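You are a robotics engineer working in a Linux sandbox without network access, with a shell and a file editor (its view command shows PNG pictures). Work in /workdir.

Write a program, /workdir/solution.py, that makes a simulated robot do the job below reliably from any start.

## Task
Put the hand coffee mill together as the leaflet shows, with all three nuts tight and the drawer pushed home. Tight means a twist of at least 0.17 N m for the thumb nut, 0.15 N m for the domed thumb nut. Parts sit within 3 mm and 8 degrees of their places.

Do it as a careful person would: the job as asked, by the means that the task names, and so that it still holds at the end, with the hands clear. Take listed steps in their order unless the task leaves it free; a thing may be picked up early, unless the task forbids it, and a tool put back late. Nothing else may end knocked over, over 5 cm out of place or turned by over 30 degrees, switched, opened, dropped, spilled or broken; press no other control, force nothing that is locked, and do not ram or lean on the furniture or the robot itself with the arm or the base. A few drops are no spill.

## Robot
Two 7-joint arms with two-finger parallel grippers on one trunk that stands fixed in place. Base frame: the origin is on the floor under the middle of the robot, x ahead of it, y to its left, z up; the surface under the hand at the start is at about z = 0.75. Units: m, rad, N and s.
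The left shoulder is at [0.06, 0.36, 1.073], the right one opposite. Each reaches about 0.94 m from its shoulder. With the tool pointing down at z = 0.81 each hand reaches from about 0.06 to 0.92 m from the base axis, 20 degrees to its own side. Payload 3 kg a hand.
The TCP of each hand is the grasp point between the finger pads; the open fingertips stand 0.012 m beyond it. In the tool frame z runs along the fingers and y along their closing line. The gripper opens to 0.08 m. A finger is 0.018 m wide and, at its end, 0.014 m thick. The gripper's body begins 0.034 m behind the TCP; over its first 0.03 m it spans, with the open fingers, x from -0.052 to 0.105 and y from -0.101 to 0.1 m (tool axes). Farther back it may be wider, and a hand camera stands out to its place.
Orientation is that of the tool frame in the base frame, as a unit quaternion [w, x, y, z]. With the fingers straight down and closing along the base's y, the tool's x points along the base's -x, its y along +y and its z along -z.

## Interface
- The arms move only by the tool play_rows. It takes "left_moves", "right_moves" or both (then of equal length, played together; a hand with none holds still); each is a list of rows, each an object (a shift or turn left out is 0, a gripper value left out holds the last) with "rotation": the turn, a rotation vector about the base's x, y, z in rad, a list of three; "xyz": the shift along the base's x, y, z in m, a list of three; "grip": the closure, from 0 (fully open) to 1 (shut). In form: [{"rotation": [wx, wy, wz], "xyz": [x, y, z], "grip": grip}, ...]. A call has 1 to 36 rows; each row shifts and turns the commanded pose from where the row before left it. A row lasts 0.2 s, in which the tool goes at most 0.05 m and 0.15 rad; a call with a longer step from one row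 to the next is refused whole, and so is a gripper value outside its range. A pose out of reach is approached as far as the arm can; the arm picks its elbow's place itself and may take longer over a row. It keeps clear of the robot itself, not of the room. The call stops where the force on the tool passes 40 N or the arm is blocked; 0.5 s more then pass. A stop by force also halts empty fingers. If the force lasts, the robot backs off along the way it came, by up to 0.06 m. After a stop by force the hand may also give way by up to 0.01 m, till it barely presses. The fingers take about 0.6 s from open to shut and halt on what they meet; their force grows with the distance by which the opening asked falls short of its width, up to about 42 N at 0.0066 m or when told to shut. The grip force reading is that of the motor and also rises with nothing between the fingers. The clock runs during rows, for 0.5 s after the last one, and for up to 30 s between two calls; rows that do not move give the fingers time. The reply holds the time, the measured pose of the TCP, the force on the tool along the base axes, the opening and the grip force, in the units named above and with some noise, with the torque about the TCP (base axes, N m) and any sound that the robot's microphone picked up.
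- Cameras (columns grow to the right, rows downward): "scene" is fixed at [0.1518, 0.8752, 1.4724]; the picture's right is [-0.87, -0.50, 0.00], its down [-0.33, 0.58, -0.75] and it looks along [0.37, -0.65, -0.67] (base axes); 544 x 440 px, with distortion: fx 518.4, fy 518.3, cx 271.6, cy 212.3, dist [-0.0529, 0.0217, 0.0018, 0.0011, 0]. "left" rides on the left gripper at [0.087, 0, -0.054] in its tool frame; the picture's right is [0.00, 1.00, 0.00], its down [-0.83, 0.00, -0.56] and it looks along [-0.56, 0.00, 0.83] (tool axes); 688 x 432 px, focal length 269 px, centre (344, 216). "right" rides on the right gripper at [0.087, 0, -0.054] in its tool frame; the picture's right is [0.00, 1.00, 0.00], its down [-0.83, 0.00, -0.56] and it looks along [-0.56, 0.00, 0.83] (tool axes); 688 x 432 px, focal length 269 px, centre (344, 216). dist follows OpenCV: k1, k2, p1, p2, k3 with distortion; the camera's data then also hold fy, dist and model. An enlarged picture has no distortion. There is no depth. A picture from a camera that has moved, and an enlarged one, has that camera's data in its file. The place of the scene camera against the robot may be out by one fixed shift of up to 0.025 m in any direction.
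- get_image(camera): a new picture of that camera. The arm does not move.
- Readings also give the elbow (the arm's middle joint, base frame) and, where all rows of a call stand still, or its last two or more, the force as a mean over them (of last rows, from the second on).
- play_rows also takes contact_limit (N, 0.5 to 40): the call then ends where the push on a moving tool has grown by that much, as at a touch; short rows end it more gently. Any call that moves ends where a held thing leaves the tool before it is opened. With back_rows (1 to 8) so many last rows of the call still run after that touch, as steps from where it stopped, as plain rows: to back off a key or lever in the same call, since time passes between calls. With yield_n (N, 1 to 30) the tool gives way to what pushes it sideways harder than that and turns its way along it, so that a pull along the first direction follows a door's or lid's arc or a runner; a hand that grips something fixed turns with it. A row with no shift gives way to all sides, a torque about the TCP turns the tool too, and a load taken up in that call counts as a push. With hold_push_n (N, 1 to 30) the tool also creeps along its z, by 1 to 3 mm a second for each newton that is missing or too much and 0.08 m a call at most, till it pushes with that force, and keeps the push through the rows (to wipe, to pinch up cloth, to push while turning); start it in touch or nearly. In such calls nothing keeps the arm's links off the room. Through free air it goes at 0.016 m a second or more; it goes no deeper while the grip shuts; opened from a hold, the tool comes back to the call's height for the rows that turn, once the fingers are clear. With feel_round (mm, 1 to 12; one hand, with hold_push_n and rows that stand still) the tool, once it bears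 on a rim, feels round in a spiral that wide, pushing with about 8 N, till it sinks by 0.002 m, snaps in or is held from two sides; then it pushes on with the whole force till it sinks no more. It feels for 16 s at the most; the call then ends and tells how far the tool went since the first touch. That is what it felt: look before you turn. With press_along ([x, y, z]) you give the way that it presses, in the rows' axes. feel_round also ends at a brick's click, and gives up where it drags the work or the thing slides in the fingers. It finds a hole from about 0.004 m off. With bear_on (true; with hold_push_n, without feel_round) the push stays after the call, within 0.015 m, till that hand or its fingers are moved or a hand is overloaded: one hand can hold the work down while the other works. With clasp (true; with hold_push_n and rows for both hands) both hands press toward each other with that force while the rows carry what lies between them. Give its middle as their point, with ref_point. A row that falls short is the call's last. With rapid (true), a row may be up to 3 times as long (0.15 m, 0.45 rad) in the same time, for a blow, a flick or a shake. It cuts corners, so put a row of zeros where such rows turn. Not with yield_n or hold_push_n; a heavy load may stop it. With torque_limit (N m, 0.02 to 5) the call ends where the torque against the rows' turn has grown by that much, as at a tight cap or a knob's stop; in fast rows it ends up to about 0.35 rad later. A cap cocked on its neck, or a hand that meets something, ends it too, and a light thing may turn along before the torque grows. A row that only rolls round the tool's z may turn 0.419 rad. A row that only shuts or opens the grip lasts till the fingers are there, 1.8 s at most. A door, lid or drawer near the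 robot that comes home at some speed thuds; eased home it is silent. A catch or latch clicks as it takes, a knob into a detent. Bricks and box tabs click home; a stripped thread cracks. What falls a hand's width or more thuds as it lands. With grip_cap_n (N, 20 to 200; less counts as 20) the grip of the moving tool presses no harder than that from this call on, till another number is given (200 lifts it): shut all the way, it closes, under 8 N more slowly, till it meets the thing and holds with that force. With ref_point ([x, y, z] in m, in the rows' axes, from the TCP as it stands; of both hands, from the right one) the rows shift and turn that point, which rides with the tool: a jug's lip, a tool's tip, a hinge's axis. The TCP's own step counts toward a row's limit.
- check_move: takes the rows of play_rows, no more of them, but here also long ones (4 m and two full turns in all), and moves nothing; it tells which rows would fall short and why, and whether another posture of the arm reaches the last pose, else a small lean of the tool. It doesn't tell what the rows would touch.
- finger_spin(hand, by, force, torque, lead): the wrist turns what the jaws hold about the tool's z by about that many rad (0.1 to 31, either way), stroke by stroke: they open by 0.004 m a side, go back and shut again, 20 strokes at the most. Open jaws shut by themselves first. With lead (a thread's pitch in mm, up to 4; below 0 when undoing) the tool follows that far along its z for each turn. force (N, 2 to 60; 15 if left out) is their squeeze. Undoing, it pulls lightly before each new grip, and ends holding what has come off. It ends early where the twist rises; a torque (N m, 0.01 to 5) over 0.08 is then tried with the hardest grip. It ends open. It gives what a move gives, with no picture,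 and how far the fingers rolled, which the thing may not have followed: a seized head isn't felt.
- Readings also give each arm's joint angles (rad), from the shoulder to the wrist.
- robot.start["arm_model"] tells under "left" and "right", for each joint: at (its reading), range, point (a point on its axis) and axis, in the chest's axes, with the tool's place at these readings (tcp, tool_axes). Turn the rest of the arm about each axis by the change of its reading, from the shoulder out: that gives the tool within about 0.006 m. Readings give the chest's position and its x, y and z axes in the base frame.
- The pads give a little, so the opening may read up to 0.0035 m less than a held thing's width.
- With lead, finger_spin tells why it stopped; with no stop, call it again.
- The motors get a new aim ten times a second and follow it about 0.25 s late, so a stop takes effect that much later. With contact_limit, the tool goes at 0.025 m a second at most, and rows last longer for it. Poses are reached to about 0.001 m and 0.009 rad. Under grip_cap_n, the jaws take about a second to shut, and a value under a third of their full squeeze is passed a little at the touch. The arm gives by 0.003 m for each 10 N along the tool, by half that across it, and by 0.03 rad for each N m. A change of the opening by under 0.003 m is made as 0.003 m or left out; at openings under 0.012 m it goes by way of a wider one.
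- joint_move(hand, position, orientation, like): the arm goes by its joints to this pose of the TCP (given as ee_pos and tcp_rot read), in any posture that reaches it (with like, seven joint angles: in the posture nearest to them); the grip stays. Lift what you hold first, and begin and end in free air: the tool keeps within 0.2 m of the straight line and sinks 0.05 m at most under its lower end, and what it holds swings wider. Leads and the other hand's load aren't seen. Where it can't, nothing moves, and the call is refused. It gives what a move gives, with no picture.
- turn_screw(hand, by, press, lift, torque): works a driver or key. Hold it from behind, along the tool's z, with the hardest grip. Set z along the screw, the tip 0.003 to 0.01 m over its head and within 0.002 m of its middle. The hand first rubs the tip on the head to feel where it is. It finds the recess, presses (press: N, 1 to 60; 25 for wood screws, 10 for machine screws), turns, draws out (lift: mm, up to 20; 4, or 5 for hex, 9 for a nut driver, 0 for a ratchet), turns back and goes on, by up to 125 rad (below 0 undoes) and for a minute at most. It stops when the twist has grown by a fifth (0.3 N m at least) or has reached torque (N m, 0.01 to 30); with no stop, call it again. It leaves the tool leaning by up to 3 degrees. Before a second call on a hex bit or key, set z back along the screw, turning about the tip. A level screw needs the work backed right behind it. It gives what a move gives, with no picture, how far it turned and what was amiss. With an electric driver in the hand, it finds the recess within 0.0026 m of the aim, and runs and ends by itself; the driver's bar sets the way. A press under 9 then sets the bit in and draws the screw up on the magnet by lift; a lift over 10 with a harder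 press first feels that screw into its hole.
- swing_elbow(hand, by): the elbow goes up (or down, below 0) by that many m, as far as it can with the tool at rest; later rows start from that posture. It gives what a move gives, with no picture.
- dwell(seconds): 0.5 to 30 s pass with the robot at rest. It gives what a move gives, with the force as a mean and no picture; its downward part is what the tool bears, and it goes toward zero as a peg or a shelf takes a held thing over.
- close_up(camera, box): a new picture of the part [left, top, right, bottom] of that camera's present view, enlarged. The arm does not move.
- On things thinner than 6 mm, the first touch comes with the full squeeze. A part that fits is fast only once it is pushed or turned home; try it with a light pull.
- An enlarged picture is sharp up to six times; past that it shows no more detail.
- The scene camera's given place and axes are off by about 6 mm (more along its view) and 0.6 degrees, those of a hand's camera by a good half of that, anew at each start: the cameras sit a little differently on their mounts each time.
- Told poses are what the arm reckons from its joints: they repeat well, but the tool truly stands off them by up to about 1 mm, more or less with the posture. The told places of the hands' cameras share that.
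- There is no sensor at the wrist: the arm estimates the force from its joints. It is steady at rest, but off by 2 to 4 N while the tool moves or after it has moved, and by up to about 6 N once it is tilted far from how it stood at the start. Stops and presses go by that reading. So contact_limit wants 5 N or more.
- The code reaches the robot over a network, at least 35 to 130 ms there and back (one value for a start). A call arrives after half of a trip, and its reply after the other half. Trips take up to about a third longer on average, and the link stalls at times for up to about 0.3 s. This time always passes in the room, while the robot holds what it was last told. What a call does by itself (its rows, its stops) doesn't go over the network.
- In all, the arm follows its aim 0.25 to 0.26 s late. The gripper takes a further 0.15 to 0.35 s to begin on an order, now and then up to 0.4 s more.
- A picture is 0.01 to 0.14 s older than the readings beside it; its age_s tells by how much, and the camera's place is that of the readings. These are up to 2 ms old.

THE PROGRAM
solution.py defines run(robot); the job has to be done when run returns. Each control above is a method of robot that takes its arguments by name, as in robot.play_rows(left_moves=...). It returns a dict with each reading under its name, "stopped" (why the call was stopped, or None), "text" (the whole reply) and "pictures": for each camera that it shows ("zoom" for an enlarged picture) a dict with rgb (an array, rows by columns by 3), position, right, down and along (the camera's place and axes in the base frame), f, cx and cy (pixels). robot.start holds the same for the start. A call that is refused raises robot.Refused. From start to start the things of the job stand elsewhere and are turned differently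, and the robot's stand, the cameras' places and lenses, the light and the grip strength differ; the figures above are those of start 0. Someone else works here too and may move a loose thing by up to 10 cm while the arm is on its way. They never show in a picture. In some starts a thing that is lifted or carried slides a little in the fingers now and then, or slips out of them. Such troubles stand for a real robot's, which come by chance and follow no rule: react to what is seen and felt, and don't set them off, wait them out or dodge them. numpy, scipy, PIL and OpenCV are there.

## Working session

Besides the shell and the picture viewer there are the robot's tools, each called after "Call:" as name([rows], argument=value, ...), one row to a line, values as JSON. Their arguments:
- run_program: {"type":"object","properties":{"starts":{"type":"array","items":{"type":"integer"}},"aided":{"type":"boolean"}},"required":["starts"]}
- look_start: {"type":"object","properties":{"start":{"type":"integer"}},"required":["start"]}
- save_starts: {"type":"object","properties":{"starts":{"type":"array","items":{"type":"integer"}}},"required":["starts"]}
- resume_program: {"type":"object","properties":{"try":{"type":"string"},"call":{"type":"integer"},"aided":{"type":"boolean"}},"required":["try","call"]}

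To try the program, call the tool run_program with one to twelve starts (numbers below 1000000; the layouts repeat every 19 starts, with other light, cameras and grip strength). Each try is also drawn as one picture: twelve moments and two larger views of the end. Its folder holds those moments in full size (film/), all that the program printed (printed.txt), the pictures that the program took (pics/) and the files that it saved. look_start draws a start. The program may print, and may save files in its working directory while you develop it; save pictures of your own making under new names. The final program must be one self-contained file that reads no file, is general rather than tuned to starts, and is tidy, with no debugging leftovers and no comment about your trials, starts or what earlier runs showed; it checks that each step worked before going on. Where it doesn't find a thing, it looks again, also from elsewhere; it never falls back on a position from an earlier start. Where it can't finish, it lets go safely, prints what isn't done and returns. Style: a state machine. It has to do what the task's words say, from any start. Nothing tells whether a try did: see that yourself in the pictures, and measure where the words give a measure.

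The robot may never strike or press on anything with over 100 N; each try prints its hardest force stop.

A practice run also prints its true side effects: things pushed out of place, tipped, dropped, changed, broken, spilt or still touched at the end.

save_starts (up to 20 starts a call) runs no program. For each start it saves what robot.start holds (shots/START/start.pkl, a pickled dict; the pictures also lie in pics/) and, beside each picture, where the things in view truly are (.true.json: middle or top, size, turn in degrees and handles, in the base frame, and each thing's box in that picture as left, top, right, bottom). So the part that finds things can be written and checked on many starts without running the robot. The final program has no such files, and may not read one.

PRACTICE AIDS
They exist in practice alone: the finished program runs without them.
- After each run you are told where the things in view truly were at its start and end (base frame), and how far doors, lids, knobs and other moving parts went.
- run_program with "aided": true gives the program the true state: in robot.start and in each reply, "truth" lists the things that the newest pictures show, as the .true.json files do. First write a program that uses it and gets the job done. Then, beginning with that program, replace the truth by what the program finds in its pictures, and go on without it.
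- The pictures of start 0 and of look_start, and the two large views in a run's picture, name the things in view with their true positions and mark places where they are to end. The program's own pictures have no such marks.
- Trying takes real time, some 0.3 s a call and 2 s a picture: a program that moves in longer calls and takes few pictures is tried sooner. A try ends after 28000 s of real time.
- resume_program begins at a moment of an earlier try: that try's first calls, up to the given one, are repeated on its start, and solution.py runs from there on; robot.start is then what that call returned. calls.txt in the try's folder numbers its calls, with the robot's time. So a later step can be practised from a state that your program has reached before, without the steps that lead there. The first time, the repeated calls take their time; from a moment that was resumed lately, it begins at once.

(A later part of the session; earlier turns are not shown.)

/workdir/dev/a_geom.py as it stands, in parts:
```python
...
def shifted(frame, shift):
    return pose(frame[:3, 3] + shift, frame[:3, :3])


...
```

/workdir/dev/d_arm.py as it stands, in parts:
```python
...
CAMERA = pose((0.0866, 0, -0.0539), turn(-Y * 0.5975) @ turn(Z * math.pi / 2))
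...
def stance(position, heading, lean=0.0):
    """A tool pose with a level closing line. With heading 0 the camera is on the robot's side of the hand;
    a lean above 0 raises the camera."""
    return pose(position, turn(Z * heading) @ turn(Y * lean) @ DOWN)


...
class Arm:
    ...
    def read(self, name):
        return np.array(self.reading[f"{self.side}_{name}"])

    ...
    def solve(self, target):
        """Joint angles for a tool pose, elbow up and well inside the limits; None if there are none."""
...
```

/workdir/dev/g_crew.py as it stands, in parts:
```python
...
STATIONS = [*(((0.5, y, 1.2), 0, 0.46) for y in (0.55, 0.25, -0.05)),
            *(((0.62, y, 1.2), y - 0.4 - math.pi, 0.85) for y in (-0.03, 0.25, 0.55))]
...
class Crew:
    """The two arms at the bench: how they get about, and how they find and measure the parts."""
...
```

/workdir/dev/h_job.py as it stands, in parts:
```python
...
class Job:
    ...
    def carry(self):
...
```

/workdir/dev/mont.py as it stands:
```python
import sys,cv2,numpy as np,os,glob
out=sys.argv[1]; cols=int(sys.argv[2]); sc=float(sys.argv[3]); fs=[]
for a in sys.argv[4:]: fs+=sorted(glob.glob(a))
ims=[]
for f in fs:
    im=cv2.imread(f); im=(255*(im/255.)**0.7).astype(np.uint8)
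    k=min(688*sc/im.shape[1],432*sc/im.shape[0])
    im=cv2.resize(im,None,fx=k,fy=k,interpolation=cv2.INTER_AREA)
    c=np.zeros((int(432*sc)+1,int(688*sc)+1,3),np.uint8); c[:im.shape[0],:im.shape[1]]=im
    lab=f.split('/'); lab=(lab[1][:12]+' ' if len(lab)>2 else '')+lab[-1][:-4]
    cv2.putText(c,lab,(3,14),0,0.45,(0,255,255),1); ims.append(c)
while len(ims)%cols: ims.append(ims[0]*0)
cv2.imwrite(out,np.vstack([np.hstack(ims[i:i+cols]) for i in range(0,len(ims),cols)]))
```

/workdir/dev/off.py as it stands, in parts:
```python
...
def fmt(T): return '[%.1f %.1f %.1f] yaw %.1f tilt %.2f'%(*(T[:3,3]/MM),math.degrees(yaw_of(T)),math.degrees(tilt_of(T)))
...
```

```bash
cd /workdir; cat dev/c_parts.py dev/off.py dev/t5.py dev/t6.py dev/lay.py; cat runs/018_start39/calls.txt | head -24; ls runs/018_start39 runs/018_start39/pics | head -60
```

```text
# --------------------------------------------------------------------------- the mill's parts

LID = 87                    # height of the case's top, mm
SQUARE = 100.7              # height of the middle of the square on the spindle, mm
PITCH = 1 * MM              # of all three threads
STUD = 58.1                 # the studs stand this far out along both axes, mm


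def cap(radius, foot, top, steps=6):
    """The corners of a rounded top."""
    angles = np.linspace(0, math.pi / 2, steps)[:-1]
    return [(radius * math.cos(a), foot + (top - foot) * math.sin(a)) for a in angles] + [(0, top)]


def case_shape():
    """The drawer's opening faces -y."""
    shape = Shape(2.0).box((-73.9, 73.9), (-73.9, 73.9), (75.4, LID)).circle(24.4, (0, 0, LID))
    shape.box((-73.5, 73.5), (-73.5, 73.5), (0, 12), edges=False)
    shape.box((-64, 64), (-64, 64), (12, 75.4), edges=False)
    for side in (-1, 1):
        shape.line(*[(side * x, y, LID) for x, y in ((24.5, 6.3), (33.6, 6.3), (33.6, -6.3), (24.5, -6.3))])
        shape.lathe([(2.9, LID), (2.9, 103.5), (2, 105.2), (0, 105.2)], (side * STUD, side * STUD, 0), soft=(1,))
    shape.cloud = shape.cloud[np.linalg.norm(shape.cloud[:, :2], axis=1) > 24.4 * MM]
    return shape


def opening_shape():
    """The rim of the drawer's opening in the case."""
    shape = Shape(1.5).line((-41.2, -64.2, 13), (-41.2, -64.2, 51.5), (41.2, -64.2, 51.5), (41.2, -64.2, 13))
    return shape.box((-64, 64), (-64, 64), (12, 75.4), edges=False)


THREADED_TIP = [(2.85, 105.2), (2.85, 115.7), (1.9, 117.3), (0, 117.3)]


def spindle_shape():
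    shape = Shape(0.7).lathe([(0, 0), (4, 0), (4, 13.2), (16.6, 13.2), (7.7, 37.2), (4.92, 37.2), (4.92, 96.2),
                              (0, 96.2)])
    shape.box((-3.25, 3.25), (-3.25, 3.25), (96.2, 105.2), edges=False)
    return shape.lathe(THREADED_TIP, soft=(1,))


def square_shape():
    """The spindle's upper end, about the middle of its square."""
    shape = Shape(0.3).box((-3.25, 3.25), (-3.25, 3.25), (-4.5, 4.5))
    shape.lathe([(4.92, -12), (4.92, -4.5), (0, -4.5)])
    return shape.lathe(THREADED_TIP, (0, 0, -SQUARE), soft=(1,))


def ring_shape():
    shape = Shape(1.0).lathe([(15, 0), (22.5, 0), (23.5, 1), (23.5, 30), (22.5, 31), (18.45, 31), (12.9, 18), (15, 0)],
                             soft=(6,))
    for side in (-1, 1):
        shape.box((side * 22.8, side * 32.5), (-5, 5), (16, 20))
    return shape


def hopper_shape():
    shape = Shape(1.2).lathe([(24.4, 0), (34.1, 0), (34.1, 3.9), (27.6, 3.9), (27.6, 9.2), (41.3, 39.9), (38.05, 39.9),
                              (24.4, 8.4), (24.4, 0)], soft=(4, 7))
    shape.lathe([(5.4, 27), (11, 27), (11, 52.9), (10, 53.9), (5.4, 53.9), (5.4, 27)])
    for side in (-1, 1):
        shape.box((side * 32, side * 93), (-11, 11), (0, 3.5)).circle(4, (side * 82.2, 0, 3.5))
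    return shape


def nut_shape():
    return Shape(0.6).lathe([(3.3, 0), (6.7, 0), (6.7, 8), (12.53, 8), (12.53, 17), (11.5, 18), (3.3, 18), (3.3, 0)])


def collar_shape():
    return Shape(0.7).lathe([(6.1, 0), (15, 0), (16, 1), (16, 7), (15, 8), (6.1, 8), (5.55, 4), (6.1, 0)], soft=(6,))


def crank_shape():
    """The hub lies at the origin, the knob along +x."""
    shape = Shape(0.8).lathe([(0, 0), (10.45, 0), (10.45, 9.4), (9.85, 10), (0, 10)])
    shape.line(*[(3.7 * x, 3.7 * y, 10) for x, y in ((1, 1), (-1, 1), (-1, -1), (1, -1), (1, 1))])
    shape.box((8.5, 91.9), (-5.6, 5.6), (4, 7.8))
    knob = [(0, 0), (5, 0), (5, 4), (6, 7.8), (6, 16.5), (9.8, 17.5), (12.85, 20.5)] + cap(12.85, 31.6, 38)
    return shape.lathe(knob, (85, 0, 0), soft=range(4, 12))


def dome_shape():
    return Shape(0.6).lathe([(0, 0), (12.53, 0), (12.53, 13.2)] + cap(12.2, 13.2, 19.5, 7), soft=range(4, 9))


def drawer_shape():
    """The origin lies at the foot of the front's inner face, and the knob points along -y."""
    shape = Shape(2.0).box((-44.7, 44.7), (-7.6, 0), (0, 42)).box((-40, 40), (111.4, 116.2), (0, 36))
    shape.box((-35.2, 35.2), (0, 111.4), (0, 5))
    for side in (-1, 1):
        shape.box((side * 40, side * 35.2), (0, 111.4), (0, 36))
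    knob = [(3.9, 0), (3.9, 7.5), (8.7, 10.4), (8.7, 17.7), (6.7, 19.2), (0, 19.2)]
    return shape.lathe(knob, (0, -7.6, 21), turn(X * math.pi / 2), soft=(2, 3))


ROUND = 24                  # the symmetry of a part that looks alike all round
ACROSS, ALONG = (Y, -Y), (X, -X)

# Where the fingers may close on a part: the middle between them and the closing lines (None for any line across
# its z), in its axes; the width; how far the fingertips go past the middle; whether the part can be fitted so.
Pinch = namedtuple("Pinch", "centre closings width depth fits", defaults=(True,))


def seat(x, y, z, yaw=0.0):
    return pose(np.array([x, y, z]) * MM, yaw=yaw)


@dataclass(eq=False)
class Part:
    """A part of the mill: what it looks like, how it is held and fitted, and what is known of it."""

    name: str
    shape: Shape
    symmetry: int                   # how many turns about its z look alike
    tint: tuple                     # see View.tint
    pinches: list
    entry: np.ndarray = None        # where the hand lets go of it, in the case's axes
    gates: tuple = ()               # how far before the entry the hand stops to take aim, mm
    way: tuple = (0, 0, 1)          # from the entry back along the way that it comes
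    rest_of_way: float = 0          # how far it is then screwed or pushed on, mm
    reversible: bool = False
    frame: np.ndarray = None        # its pose when last seen
    known: bool = False
    mounted: bool = False
    done: bool = False
    spoilt: tuple = ()              # tool poses at which taking it has failed

    @cached_property
    def rests(self):
        ups = [up for up in stable_ups(self.shape, self.symmetry) if not (self.reversible and up[2] < -0.9)]
        return [Rest(self.shape, up, self.symmetry) for up in ups]

    @property
    def cloud(self):
        return carry(self.frame, self.shape.cloud)

    def corners(self, margin=6 * MM):
        return carry(self.frame, list(product(*(self.shape.bounds + [[-margin], [margin]]).T)))

    def middle(self, frame=None):
        return carry(self.frame if frame is None else frame, self.shape.bounds.mean(0))


def mill_parts():
    """The parts in the order of the leaflet."""
    plate = [Pinch(48.3 * side * axis + 82 * Z, (axis, -axis), 51.3, 5) for axis in (Y, X) for side in (-1, 1)]
    walls = [Pinch((37.6 * side, y, 29), ALONG, 4.8, 7, y < 20) for y in (18, 56, 96) for side in (-1, 1)]
    nuts = [Part(f"{which} thumb nut", nut_shape(), ROUND, (0.15, -0.56), [Pinch((0, 0, 13), None, 25, 6.5)],
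                 seat(side * STUD, side * STUD, 98), (11,), rest_of_way=7)
            for which, side in (("first", 1), ("second", -1))]
    return [
        Part("case", case_shape(), 2, (0.35, -0.2), plate),
        Part("spindle", spindle_shape(), ROUND, (0.08, -0.06), [Pinch((0, 0, 82), None, 9.8, 6)],
             seat(0, 0, 54), (56, 17)),
        Part("ring burr", ring_shape(), 2, (0.04, 0.0),
             [Pinch((0, 0, 26), None, 47, 4.5), Pinch((0, 0, 14), None, 47, 5, False)], seat(0, 0, 67), (111, 24)),
        Part("hopper", hopper_shape(), 2, (0.44, -1.1),
             [Pinch((0, 0, 48.5), None, 22, 6), Pinch((0, 0, 51), None, 22, 4, False),
              Pinch((0, 0, 2), ACROSS, 68.2, 4, False)], seat(0, 0, LID, math.pi / 4), (91, 60, 21)),
        *nuts,
        Part("collar", collar_shape(), ROUND, (0.77, -0.13), [Pinch((0, 0, 4), None, 32, 2.8)],
             seat(0, 0, 141), (34,), reversible=True),
        Part("crank", crank_shape(), 1, (0.07, 0.06),
             [Pinch((24, 0, 5.9), (Y,), 11.2, 4.7), Pinch((45, 0, 5.9), ACROSS, 11.2, 4.7, False),
              Pinch((85, 0, 27), None, 25.7, 6, False), Pinch((45, 0, 5.9), (Z, -Z), 3.8, 4, False)],
             seat(0, 0, 150), (25, 12)),
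        Part("domed nut", dome_shape(), ROUND, (0.03, 0.03), [Pinch((0, 0, 6.6), None, 25, 5.2)],
             seat(0, 0, 165), (11,), rest_of_way=5),
        Part("drawer", drawer_shape(), 1, (0.33, -0.27), [*walls, Pinch((0, 113.8, 29), ACROSS, 4.8, 7, False)],
             seat(0, -111, 13.5), (78,), (0, -1, 0), 46.8),
    ]
import sys,time,pickle; sys.path.insert(0,'/workdir/dev'); import sv,lay
for f in 'a_geom b_fit e_find c_parts d_arm f_plan g_crew h_job'.split(): exec(compile(open(f'/workdir/dev/{f}.py').read(),f,'exec'))
NM={'mill case':'case','burr spindle':'spindle','ring burr':'ring','hopper':'hopper','thumb nut':'nut','thrust collar':'collar','crank':'crank','domed thumb nut':'dome','grounds drawer':'drawer'}
def tp(t): n=NM[t['name']]; return pose(t['centre'][:2]+[TABLE],yaw=math.radians(t['yaw']))@pose({'crank':(-.0438,0,0),'drawer':(0,-.0447,0)}.get(n,(0,0,0)))
def fmt(T): return '[%.1f %.1f %.1f] yaw %.1f tilt %.2f'%(*(T[:3,3]/MM),math.degrees(yaw_of(T)),math.degrees(tilt_of(T)))
class R0:
    def __init__(s,k): s.start=pickle.load(open(f'/workdir/shots/{k}/start.pkl','rb'))
def bench(k):
    r=R0(k); b=Bench(Arm(r,'left'),Arm(r,'right')); T=lay.truth(k); nuts=list(b.nuts); fx=[]
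    for t in T:
        n=NM.get(t['name'])
        if n:
            p=(nuts.pop(0) if nuts else b.case) if n=="nut" else getattr(b,n)
            if not p.known: p.frame=tp(t); p.known=True
        elif 'syrup' in t['name']:
            fx.append(carry(pose(t['centre'][:2]+[TABLE],yaw=math.radians(t['yaw'])),Shape(2).box((-25,25),(-25,25),(0,105)).box((-10,10),(-10,10),(105,132)).cloud))
            if 'vanilla' in t['name']: sh=np.array(t['centre'])-(.628,-.165,.816)
    L=([np.array(t['centre']) for t in T if 'leaflet' in t['name']]+[np.array((.91,.33,0))])[0]-sh
    for y0,y1,x0 in((L[1]-.21,L[1]+.21,L[0]-.0965),(-.6,-.185,.82)):
        fx.append(np.array([(x0+s*.12,y,TABLE+s*.265) for s in np.arange(0,1,.02) for y in np.arange(y0,y1,.006)])+sh)
    fx.append(carry(pose(np.array((.72,.41,.75))+sh),Shape(2).lathe([(0,0),(22,0),(22,15),(0,15)]).cloud))
    b.fixed=np.vstack(fx); return b
def desc(m,fr):
    if m is None: return None
    t=fr@m.hold.grip; g=m.goal@m.hold.grip
    return '%s %s h%.1f>%.1f lean %.2f %s'%(m.hold.arm.side[0],m.hold.part.name[:6],heading_of(t),heading_of(g),math.atan2(t[2,0],-t[2,2]),'fit' if m.fitting else 'to '+fmt(m.goal))
exec(open('/workdir/dev/off.py').read())
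for k in map(int,sys.argv[1:]):
    b=bench(k); t0=time.time(); w=b.workable(b.case.frame); print('== layout',k,'case',fmt(b.case.frame),'workable',w,'%.1fs'%(time.time()-t0),[p.name for p in b.parts if not p.known])
    if not w:
        t0=time.time(); m=b.relocation(); print('  reloc',desc(m,b.case.frame),'%.1fs'%(time.time()-t0))
        if m: b.case.frame=m.goal
    for p in b.parts[1:]:
        if not p.known: continue
        for rep in range(6):
            t0=time.time(); m=next((m for m in b.moves(p) if m),None)
            odd=m is None or not m.fitting or m.hold.arm.side!='left' or time.time()-t0>3
            if odd or len(sys.argv)<4: print('  ',p.name,desc(m,m.hold.part.frame if m else None),'%.1fs'%(time.time()-t0),flush=True)
            if m is None: break
            m.hold.part.frame=m.goal
            if m.fitting: break
        p.frame=shifted(m.goal if m else b.entries(p)[0],-b.way(p)*p.rest_of_way*MM); p.mounted=True
exec(open('/workdir/dev/off.py').read())
def plot(pts,T=()):
    im=np.full((480,700,3),40,np.uint8); k=500
    pts=np.vstack([pts+(a,b,0) for a in(0,.002,.004) for b in (0,.002,.004)])
    pts=pts[np.argsort(pts[:,2])]; u=((.9-pts[:,1])*k).astype(int); v=((1.12-pts[:,0])*k).astype(int); ok=(u>=0)&(u<700)&(v>=0)&(v<480)
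    h=pts[:,2]-TABLE; col=cv2.applyColorMap(np.clip(h/.2*255,0,255).astype(np.uint8)[:,None],cv2.COLORMAP_JET)[:,0]; col[h<.008]=110
    im[v[ok],u[ok]]=col[ok]
    for t in T:
        c=t['centre']; a=math.radians(t['yaw']); w,d=t['size'][:2]
        q=np.array([((.9-(c[1]+math.sin(a)*x*w/2+math.cos(a)*y*d/2))*k,(1.12-(c[0]+math.cos(a)*x*w/2-math.sin(a)*y*d/2))*k) for x,y in((1,1),(1,-1),(-1,-1),(-1,1))]).astype(int)
        cv2.polylines(im,[q],True,(255,255,255),1)
    return im
ims=[]
for st in map(int,sys.argv[2:]):
    P,T=sv.load(st); c=Crew(R0(st%19)); b=c.bench
    def mk(d):
        v=View(d); v.screens=[(boxes_shape([*finger_boxes(.08), BODY[0]]),v.told@inverse(CAMERA))]; return v
    G=[[mk(d) for d in P[i:i+3]] for i in(0,3,6,9)]; c.tour=lambda s:G; b.left.white=G[0][0].white
    old=c.spot
    def spot(part,*a):
        r=old(part,*a); nm='nut' if part in b.nuts else [n for n in NM.values() if getattr(b,n,0) is part][0]
        print('    ',st,nm,' '.join('%.2f%s'%(s,'*' if any(apart(tp(t),f)<.012 for t in T if NM.get(t['name'])==nm) else '(%.2f,%.2f)'%tuple(f[:2,3])) for s,f in r[:4])); return r
    c.spot=spot; c.measure_case=lambda:0; c.examine=lambda *a:False
    t0=time.time(); c.survey(); out='%d %.0fs %d:'%(st,time.time()-t0,len(b.fixed))
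    for p in b.parts:
        if not p.known: out+=' %s MISSING'%p.name; continue
        t=min((t for t in T if t['name'] in NM and NM[t['name']]==('nut' if p in b.nuts else [n for n in NM.values() if getattr(b,n,0) is p][0])),key=lambda t:apart(tp(t),p.frame))
        out+=' %s %.1f/%.0f'%(p.name[:3],apart(tp(t),p.frame)/MM,math.degrees(wrap(yaw_of(p.frame)-yaw_of(tp(t)),2*math.pi/(p.symmetry if p is not b.case else 1))))
    print(out,flush=True); ims.append(plot(b.fixed,T))
cv2.imwrite(sys.argv[1],np.hstack(ims))
import json,glob,cv2,numpy as np,sys,math
sys.path.insert(0,'/workdir/dev')
def truth(s):
    T={}
    for f in sorted(glob.glob(f'/workdir/shots/{s}/pics/*.true.json')):
        d=json.load(open(f)); d=d if isinstance(d,list) else d.get('things',d)
        for t in d: T[(t['name'],tuple(t['centre']))]=t
    try:
        import sv
        for k in (s+19,):
            for t in sv.load(k)[1]: T[(t['name'],tuple(t['centre']))]=t
    except Exception as e: pass
    return list(T.values())
if __name__=='__main__':
    ims=[]
    for s in range(19):
        im=np.full((330,400,3),255,np.uint8); k=320
        P=lambda x,y:(int((0.8-y)*k),int((1.1-x)*k))
        for t in truth(s):
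            c=t['centre']; a=math.radians(t['yaw']); w,d=t['size'][:2]
            pts=np.array([P(c[0]+math.cos(a)*u*w/2-math.sin(a)*v*d/2,c[1]+math.sin(a)*u*w/2+math.cos(a)*v*d/2) for u,v in((1,1),(1,-1),(-1,-1),(-1,1))])
            cv2.polylines(im,[pts],True,(0,0,0),1)
            n=t['name']; lab={'mill case':'C','burr spindle':'S','ring burr':'R','hopper':'H','thumb nut':'n','thrust collar':'c','crank':'K','domed thumb nut':'d','grounds drawer':'D'}.get(n,n[:3])
            cv2.putText(im,lab,P(c[0],c[1]),0,.45,(200,0,0),1)
            if n=='mill case': cv2.line(im,tuple(pts[1]),tuple(pts[2]),(0,0,255),3)
        cv2.putText(im,str(s),(3,18),0,.6,(0,0,255),2); cv2.rectangle(im,(0,0),(399,329),(128,128,128),1)
        for y in (.36,-.36): cv2.circle(im,P(.06,y),int(.8*k),(0,180,0),1)
        ims.append(im)
    ims.append(ims[0]*0)
    cv2.imwrite('/workdir/m1.png',np.vstack([np.hstack(ims[i:i+5]) for i in range(0,20,5)]))
1 4.4 s play_rows
2 5.6 s swing_elbow
3 8.1 s play_rows
4 8.1 s get_image
5 9.5 s play_rows
6 9.6 s get_image
7 11.4 s play_rows
8 11.4 s get_image
9 14.8 s play_rows
10 14.9 s get_image
11 16.5 s play_rows
12 16.5 s get_image
13 18.1 s play_rows
14 18.2 s get_image
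15 21.7 s play_rows
16 21.8 s get_image
17 23.6 s play_rows
18 24.7 s joint_move
19 28.9 s play_rows
20 29.0 s get_image
21 30.7 s play_rows
22 31.6 s swing_elbow
23 31.6 s get_image
24 33.2 s play_rows
runs/018_start39:
calls.txt
film
film.png
log.txt
pics
printed.txt
solution.py
st018.pk
st036.pk
st055.pk
st074.pk
st093.pk
st112.pk
st131.pk
st150.pk
st169.pk
st188.pk
start.pk

runs/018_start39/pics:
000_left.json
000_left.png
000_right.json
000_right.png
000_scene.json
000_scene.png
005_left.json
005_left.png
007_left.json
007_left.png
010_left.json
010_left.png
012_left.json
012_left.png
015_left.json
015_left.png
017_left.json
017_left.png
020_left.json
020_left.png
025_left.json
025_left.png
028_left.json
028_left.png
032_left.json
032_left.png
034_left.json
034_left.png
036_left.json
036_left.png
039_left.json
039_left.png
041_left.json
041_left.png
048_left.json
048_left.png
051_left.json
051_left.png
055_left.json
```

```bash
cd /workdir; cat > dev/t7.py <<'E'
exec(open('/workdir/dev/off.py').read())
class R:
    def __init__(s,d): s.start=pickle.load(open(d+'/start.pk','rb'))
def load(d,n):
    r=R(d); c=Crew(r); b=c.bench; s=pickle.load(open(f'{d}/st{n:03d}.pk','rb')); b.fixed=s['fixed']
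    for p,v in zip(b.parts,s['parts']): p.frame,p.known,p.mounted,p.done,p.spoilt=v
    for a,v in zip(b.arms,s['arms']): a.mount,a.calibrated,a.reading=v
    return c,b
if __name__=='__main__':
    c,b=load('runs/018_start39',18); a=b.left
    print(a.limits.round(2), a.joints, fmt(a.tool), fmt(b.right.tool))
    for place,h,l in STATIONS:
        for st in (0*X,.07*X,.07*Y):
            t=stance((0,0,0),h,l); t=shifted(t,place-(t@CAMERA)[:3,3]+st)
            w=carry(t,-.207*Z); j=a.solve(t)
            print(place,st,'%.3f'%np.linalg.norm(w-a.pivots[0]),None if j is None else j.round(2))
E
OMP_NUM_THREADS=1 python3 dev/t7.py
```

```text
[[-2.86  2.86]
 [-1.73  1.73]
 [-2.86  2.86]
 [ 0.1   3.04]
 [-2.86  2.86]
 [-0.58  3.12]
 [-3.65  2.08]] [0.49  0.136 0.047 1.754 0.227 1.649 0.511] [480.5 54.1 1112.9] yaw 180.0 tilt 153.65 [349.6 -448.7 1150.6] yaw 180.0 tilt 180.00
(0.5, 0.55, 1.2) [0. 0. 0.] 0.656 [-0.31  0.2  -0.01  1.66 -0.14  1.72 -0.3 ]
(0.5, 0.55, 1.2) [0.07 0.   0.  ] 0.719 [-0.27  0.44 -0.01  1.31 -0.12  1.83 -0.29]
(0.5, 0.55, 1.2) [0.   0.07 0.  ] 0.679 [-0.41  0.28 -0.01  1.55 -0.18  1.73 -0.41]
(0.5, 0.25, 1.2) [0. 0. 0.] 0.637 [0.18 0.14 0.   1.74 0.08 1.72 0.18]
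(0.5, 0.25, 1.2) [0.07 0.   0.  ] 0.702 [0.16 0.37 0.   1.41 0.07 1.81 0.17]
(0.5, 0.25, 1.2) [0.   0.07 0.  ] 0.629 [0.07 0.11 0.   1.77 0.03 1.71 0.06]
(0.5, -0.05, 1.2) [0. 0. 0.] 0.749 [0.6  0.58 0.01 1.11 0.26 1.83 0.63]
(0.5, -0.05, 1.2) [0.07 0.   0.  ] 0.805 None
(0.5, -0.05, 1.2) [0.   0.07 0.  ] 0.714 [0.51 0.41 0.01 1.36 0.22 1.77 0.52]
(0.62, -0.03, 1.2) [0. 0. 0.] 0.539 [ 0.65  0.12 -0.12  2.13 -0.93  0.08 -2.14]
(0.62, -0.03, 1.2) [0.07 0.   0.  ] 0.593 [ 0.67  0.28 -0.17  1.97 -0.48  0.06 -2.58]
(0.62, -0.03, 1.2) [0.   0.07 0.  ] 0.501 [ 0.38  0.03  0.03  2.28 -0.84 -0.02 -2.31]
(0.62, 0.25, 1.2) [0. 0. 0.] 0.431 [-0.03 -0.19  0.19  2.59 -0.22 -0.11 -2.89]
(0.62, 0.25, 1.2) [0.07 0.   0.  ] 0.495 [ 0.11  0.    0.01  2.36 -0.36 -0.07 -2.81]
(0.62, 0.25, 1.2) [0.   0.07 0.  ] 0.423 None
(0.62, 0.55, 1.2) [0. 0. 0.] 0.453 None
(0.62, 0.55, 1.2) [0.07 0.   0.  ] 0.515 None
(0.62, 0.55, 1.2) [0.   0.07 0.  ] 0.483 [-0.27 -0.06 -0.09  2.3   1.18  0.17  1.82]
```

```bash
cd /workdir; python3 dev/mont.py m1.png 2 1.0 runs/018_start39/pics/017_left.png runs/018_start40/pics/017_left.png runs/018_start41/pics/017_left.png runs/018_start42/pics/017_left.png runs/018_start43/pics/017_left.png runs/018_start44/pics/017_left.png; ls runs/018_start4?/pics | grep -c 017
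```

```text
2
```

View /workdir/m1.png

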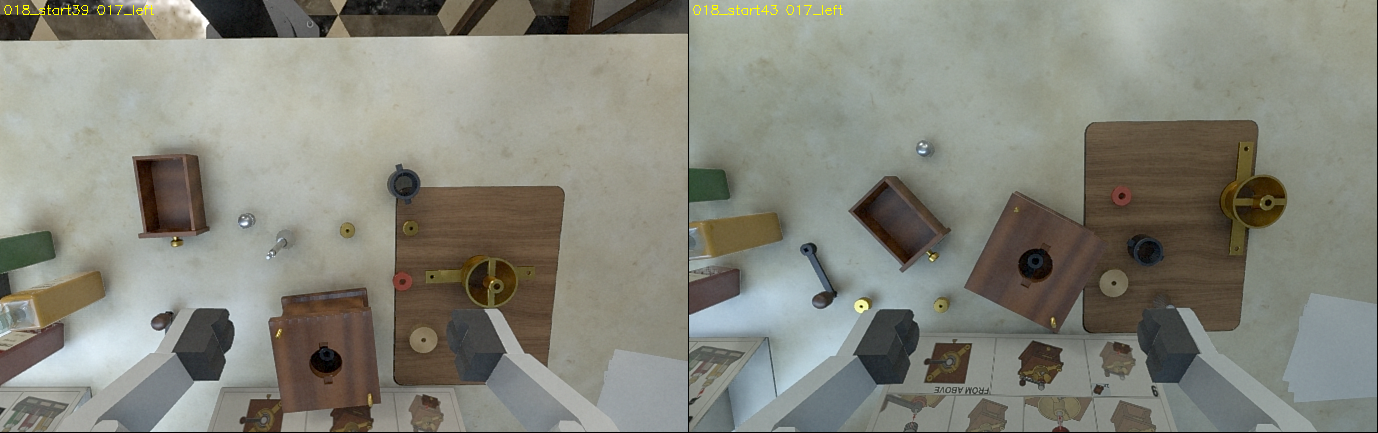

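```bash
cd /workdir; for s in 39 40 41 42 43 44; do ls runs/018_start$s/pics | grep left.png | head -9 | tr '\n' ' '; echo; done; python3 dev/mont.py m1.png 2 1.0 $(for s in 39 40 41 42 43 44; do ls runs/018_start$s/pics/*left.png | sed -n 8p; done)
```

```text
000_left.png 005_left.png 007_left.png 010_left.png 012_left.png 015_left.png 017_left.png 020_left.png 025_left.png 
000_left.png 004_left.png 006_left.png 008_left.png 011_left.png 013_left.png 015_left.png 018_left.png 023_left.png 
000_left.png 005_left.png 007_left.png 009_left.png 012_left.png 014_left.png 016_left.png 019_left.png 024_left.png 
000_left.png 004_left.png 006_left.png 008_left.png 011_left.png 013_left.png 015_left.png 018_left.png 024_left.png 
000_left.png 005_left.png 007_left.png 010_left.png 012_left.png 015_left.png 017_left.png 020_left.png 026_left.png 
000_left.png 004_left.png 006_left.png 008_left.png 011_left.png 013_left.png 015_left.png 019_left.png 025_left.png 
```

View /workdir/m1.png

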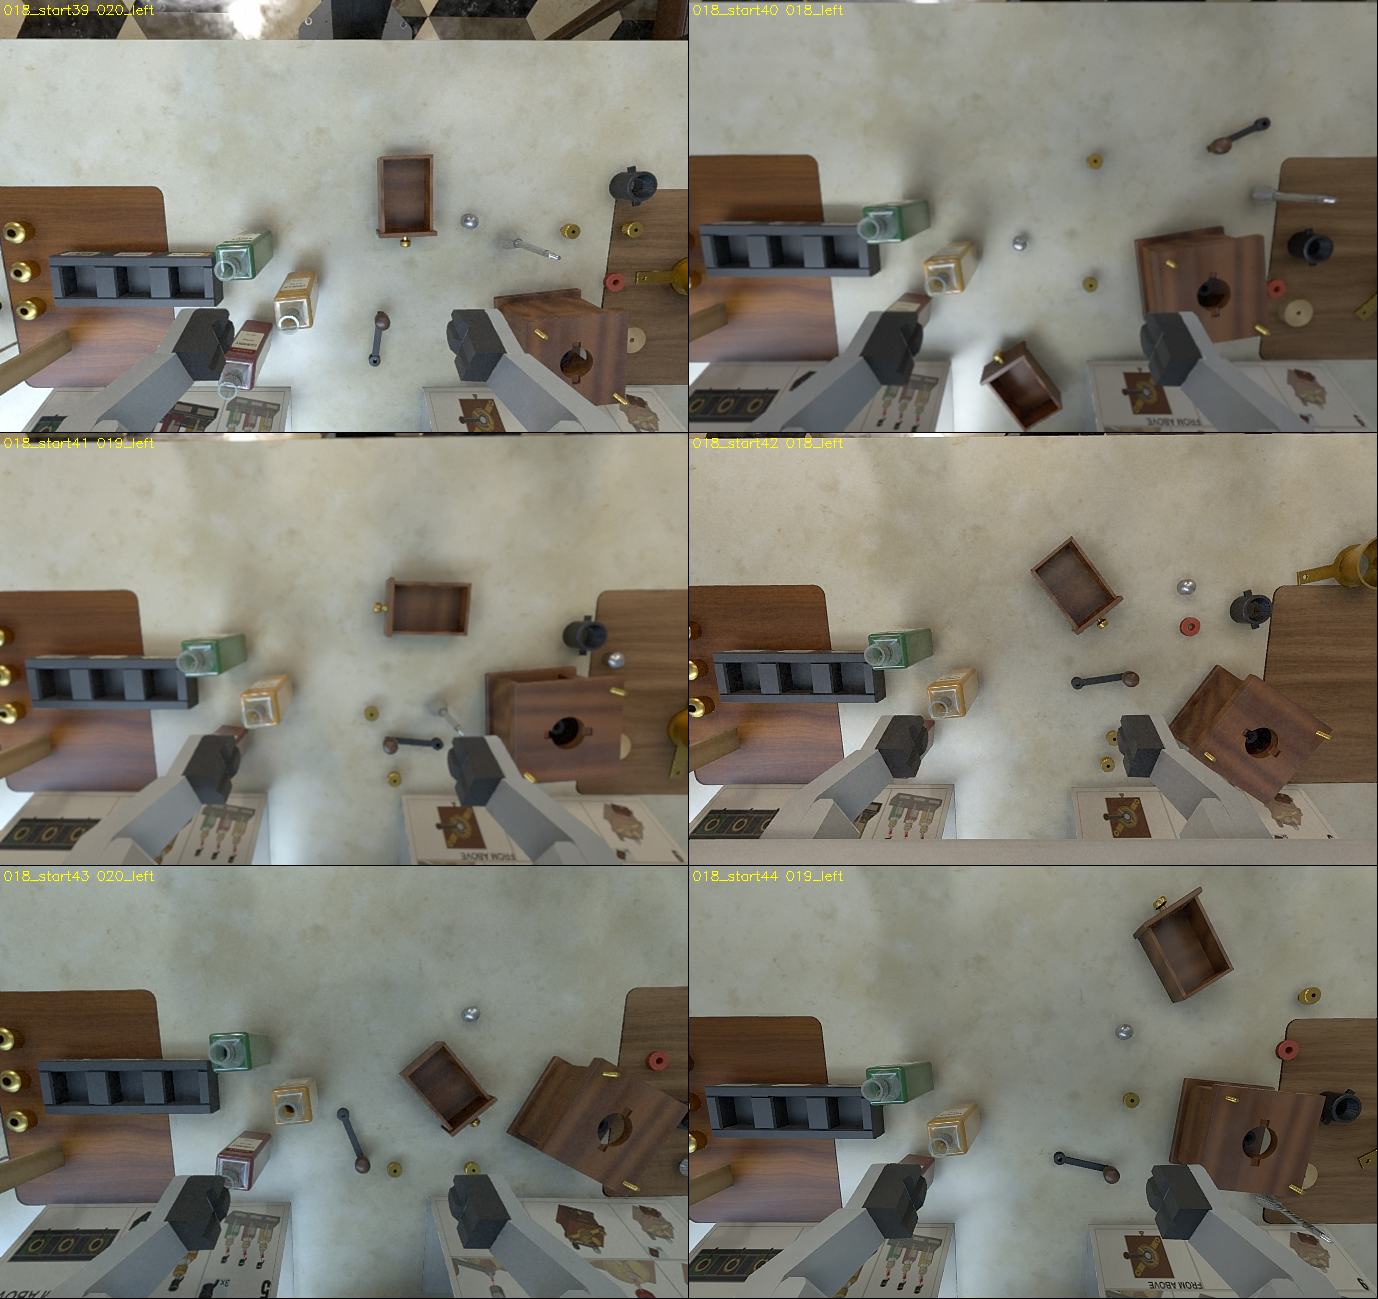

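```bash
cd /workdir; cat > dev/t8.py <<'E'
__name__='x'; exec(open('/workdir/dev/t7.py').read())
c,b=load('runs/018_start39',18); a=b.left
for place,h,l in [((0.5,y,1.2),0,.46) for y in (.55,.27,0)]+[((0.75,y,1.2),h,.6) for y,h in ((0,-3.1),(.28,-2.9),(.56,-2.6))]:
    for st in (0*X,-.07*X,.07*Y):
        t=stance((0,0,0),h,l); t=shifted(t,place-(t@CAMERA)[:3,3]+st)
        w=carry(t,-.207*Z); j=a.solve(t)
        print(place,st,'%.3f'%np.linalg.norm(w-a.pivots[0]),None if j is None else j.round(2))
E
OMP_NUM_THREADS=1 python3 dev/t8.py; python3 - <<'E'
import pickle
s=pickle.load(open('/workdir/runs/018_start39/start.pk','rb'))
print([ (t['name'],t['centre'],t['size'],t['yaw']) for t in s['truth']])
E
```

```text
(0.5, 0.55, 1.2) [0. 0. 0.] 0.656 [-0.31  0.2  -0.01  1.66 -0.14  1.72 -0.3 ]
(0.5, 0.55, 1.2) [-0.07 -0.   -0.  ] 0.594 [-0.34 -0.01 -0.01  1.93 -0.15  1.66 -0.33]
(0.5, 0.55, 1.2) [0.   0.07 0.  ] 0.679 [-0.41  0.28 -0.01  1.55 -0.18  1.73 -0.41]
(0.5, 0.27, 1.2) [0. 0. 0.] 0.634 [0.15 0.13 0.   1.75 0.07 1.72 0.15]
(0.5, 0.27, 1.2) [-0.07 -0.   -0.  ] 0.570 [ 0.17 -0.09  0.    2.01  0.08  1.67  0.16]
(0.5, 0.27, 1.2) [0.   0.07 0.  ] 0.628 [0.03 0.11 0.   1.78 0.02 1.71 0.03]
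(0.5, 0, 1.2) [0. 0. 0.] 0.723 [0.54 0.46 0.01 1.3  0.23 1.78 0.55]
(0.5, 0, 1.2) [-0.07 -0.   -0.  ] 0.668 [0.59 0.24 0.01 1.62 0.25 1.67 0.58]
(0.5, 0, 1.2) [0.   0.07 0.  ] 0.691 [0.45 0.33 0.01 1.48 0.2  1.74 0.45]
(0.75, 0, 1.2) [0. 0. 0.] 0.678 [ 0.6   0.36 -0.06  1.66 -0.5   0.67 -2.23]
(0.75, 0, 1.2) [-0.07 -0.   -0.  ] 0.624 [ 0.66  0.18 -0.06  1.9  -0.58  0.64 -2.1 ]
(0.75, 0, 1.2) [0.   0.07 0.  ] 0.643 [ 0.5   0.25 -0.05  1.83 -0.48  0.58 -2.31]
(0.75, 0.28, 1.2) [0. 0. 0.] 0.586 [ 0.18  0.09 -0.04  2.06 -0.48  0.48 -2.38]
(0.75, 0.28, 1.2) [-0.07 -0.   -0.  ] 0.523 [ 0.17 -0.11 -0.01  2.29 -0.53  0.46 -2.32]
(0.75, 0.28, 1.2) [0.   0.07 0.  ] 0.576 [ 0.06  0.06 -0.03  2.1  -0.38  0.42 -2.56]
(0.75, 0.56, 1.2) [0. 0. 0.] 0.603 [-0.23  0.14 -0.03  2.   -0.36  0.44 -2.58]
(0.75, 0.56, 1.2) [-0.07 -0.   -0.  ] 0.539 [-0.29 -0.05 -0.01  2.24 -0.37  0.38 -2.59]
(0.75, 0.56, 1.2) [0.   0.07 0.  ] 0.620 [-0.33  0.2  -0.03  1.93 -0.23  0.43 -2.77]
[('mill case', [0.762, 0.296, 0.802], [0.148, 0.148, 0.105], -173.0), ('burr spindle', [0.595, 0.226, 0.808], [0.034, 0.034, 0.117], 99.0), ('ring burr', [0.505, 0.415, 0.765], [0.065, 0.047, 0.031], 16.0), ('hopper', [0.659, 0.554, 0.777], [0.186, 0.082, 0.054], 93.0), ('thrust collar', [0.67, 0.421, 0.754], [0.032, 0.032, 0.008], 147.0), ('crank', [0.773, 0.014, 0.769], [0.108, 0.026, 0.038], 175.0), ('grounds drawer', [0.533, 0.049, 0.771], [0.09, 0.143, 0.042], 93.0), ('thumb nut', [0.58, 0.327, 0.759], [0.025, 0.025, 0.018], 117.0), ('thumb nut', [0.576, 0.43, 0.759], [0.025, 0.025, 0.018], 60.0), ('domed thumb nut', [0.565, 0.161, 0.76], [0.025, 0.025, 0.02], -77.0), ('vanilla syrup', [0.678, -0.115, 0.816], [0.05, 0.05, 0.132], -84.0), ('mint syrup', [0.608, -0.19, 0.816], [0.05, 0.05, 0.132], -87.0), ('cherry syrup',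 [0.768, -0.195, 0.816], [0.05, 0.05, 0.132], -98.0)]
```

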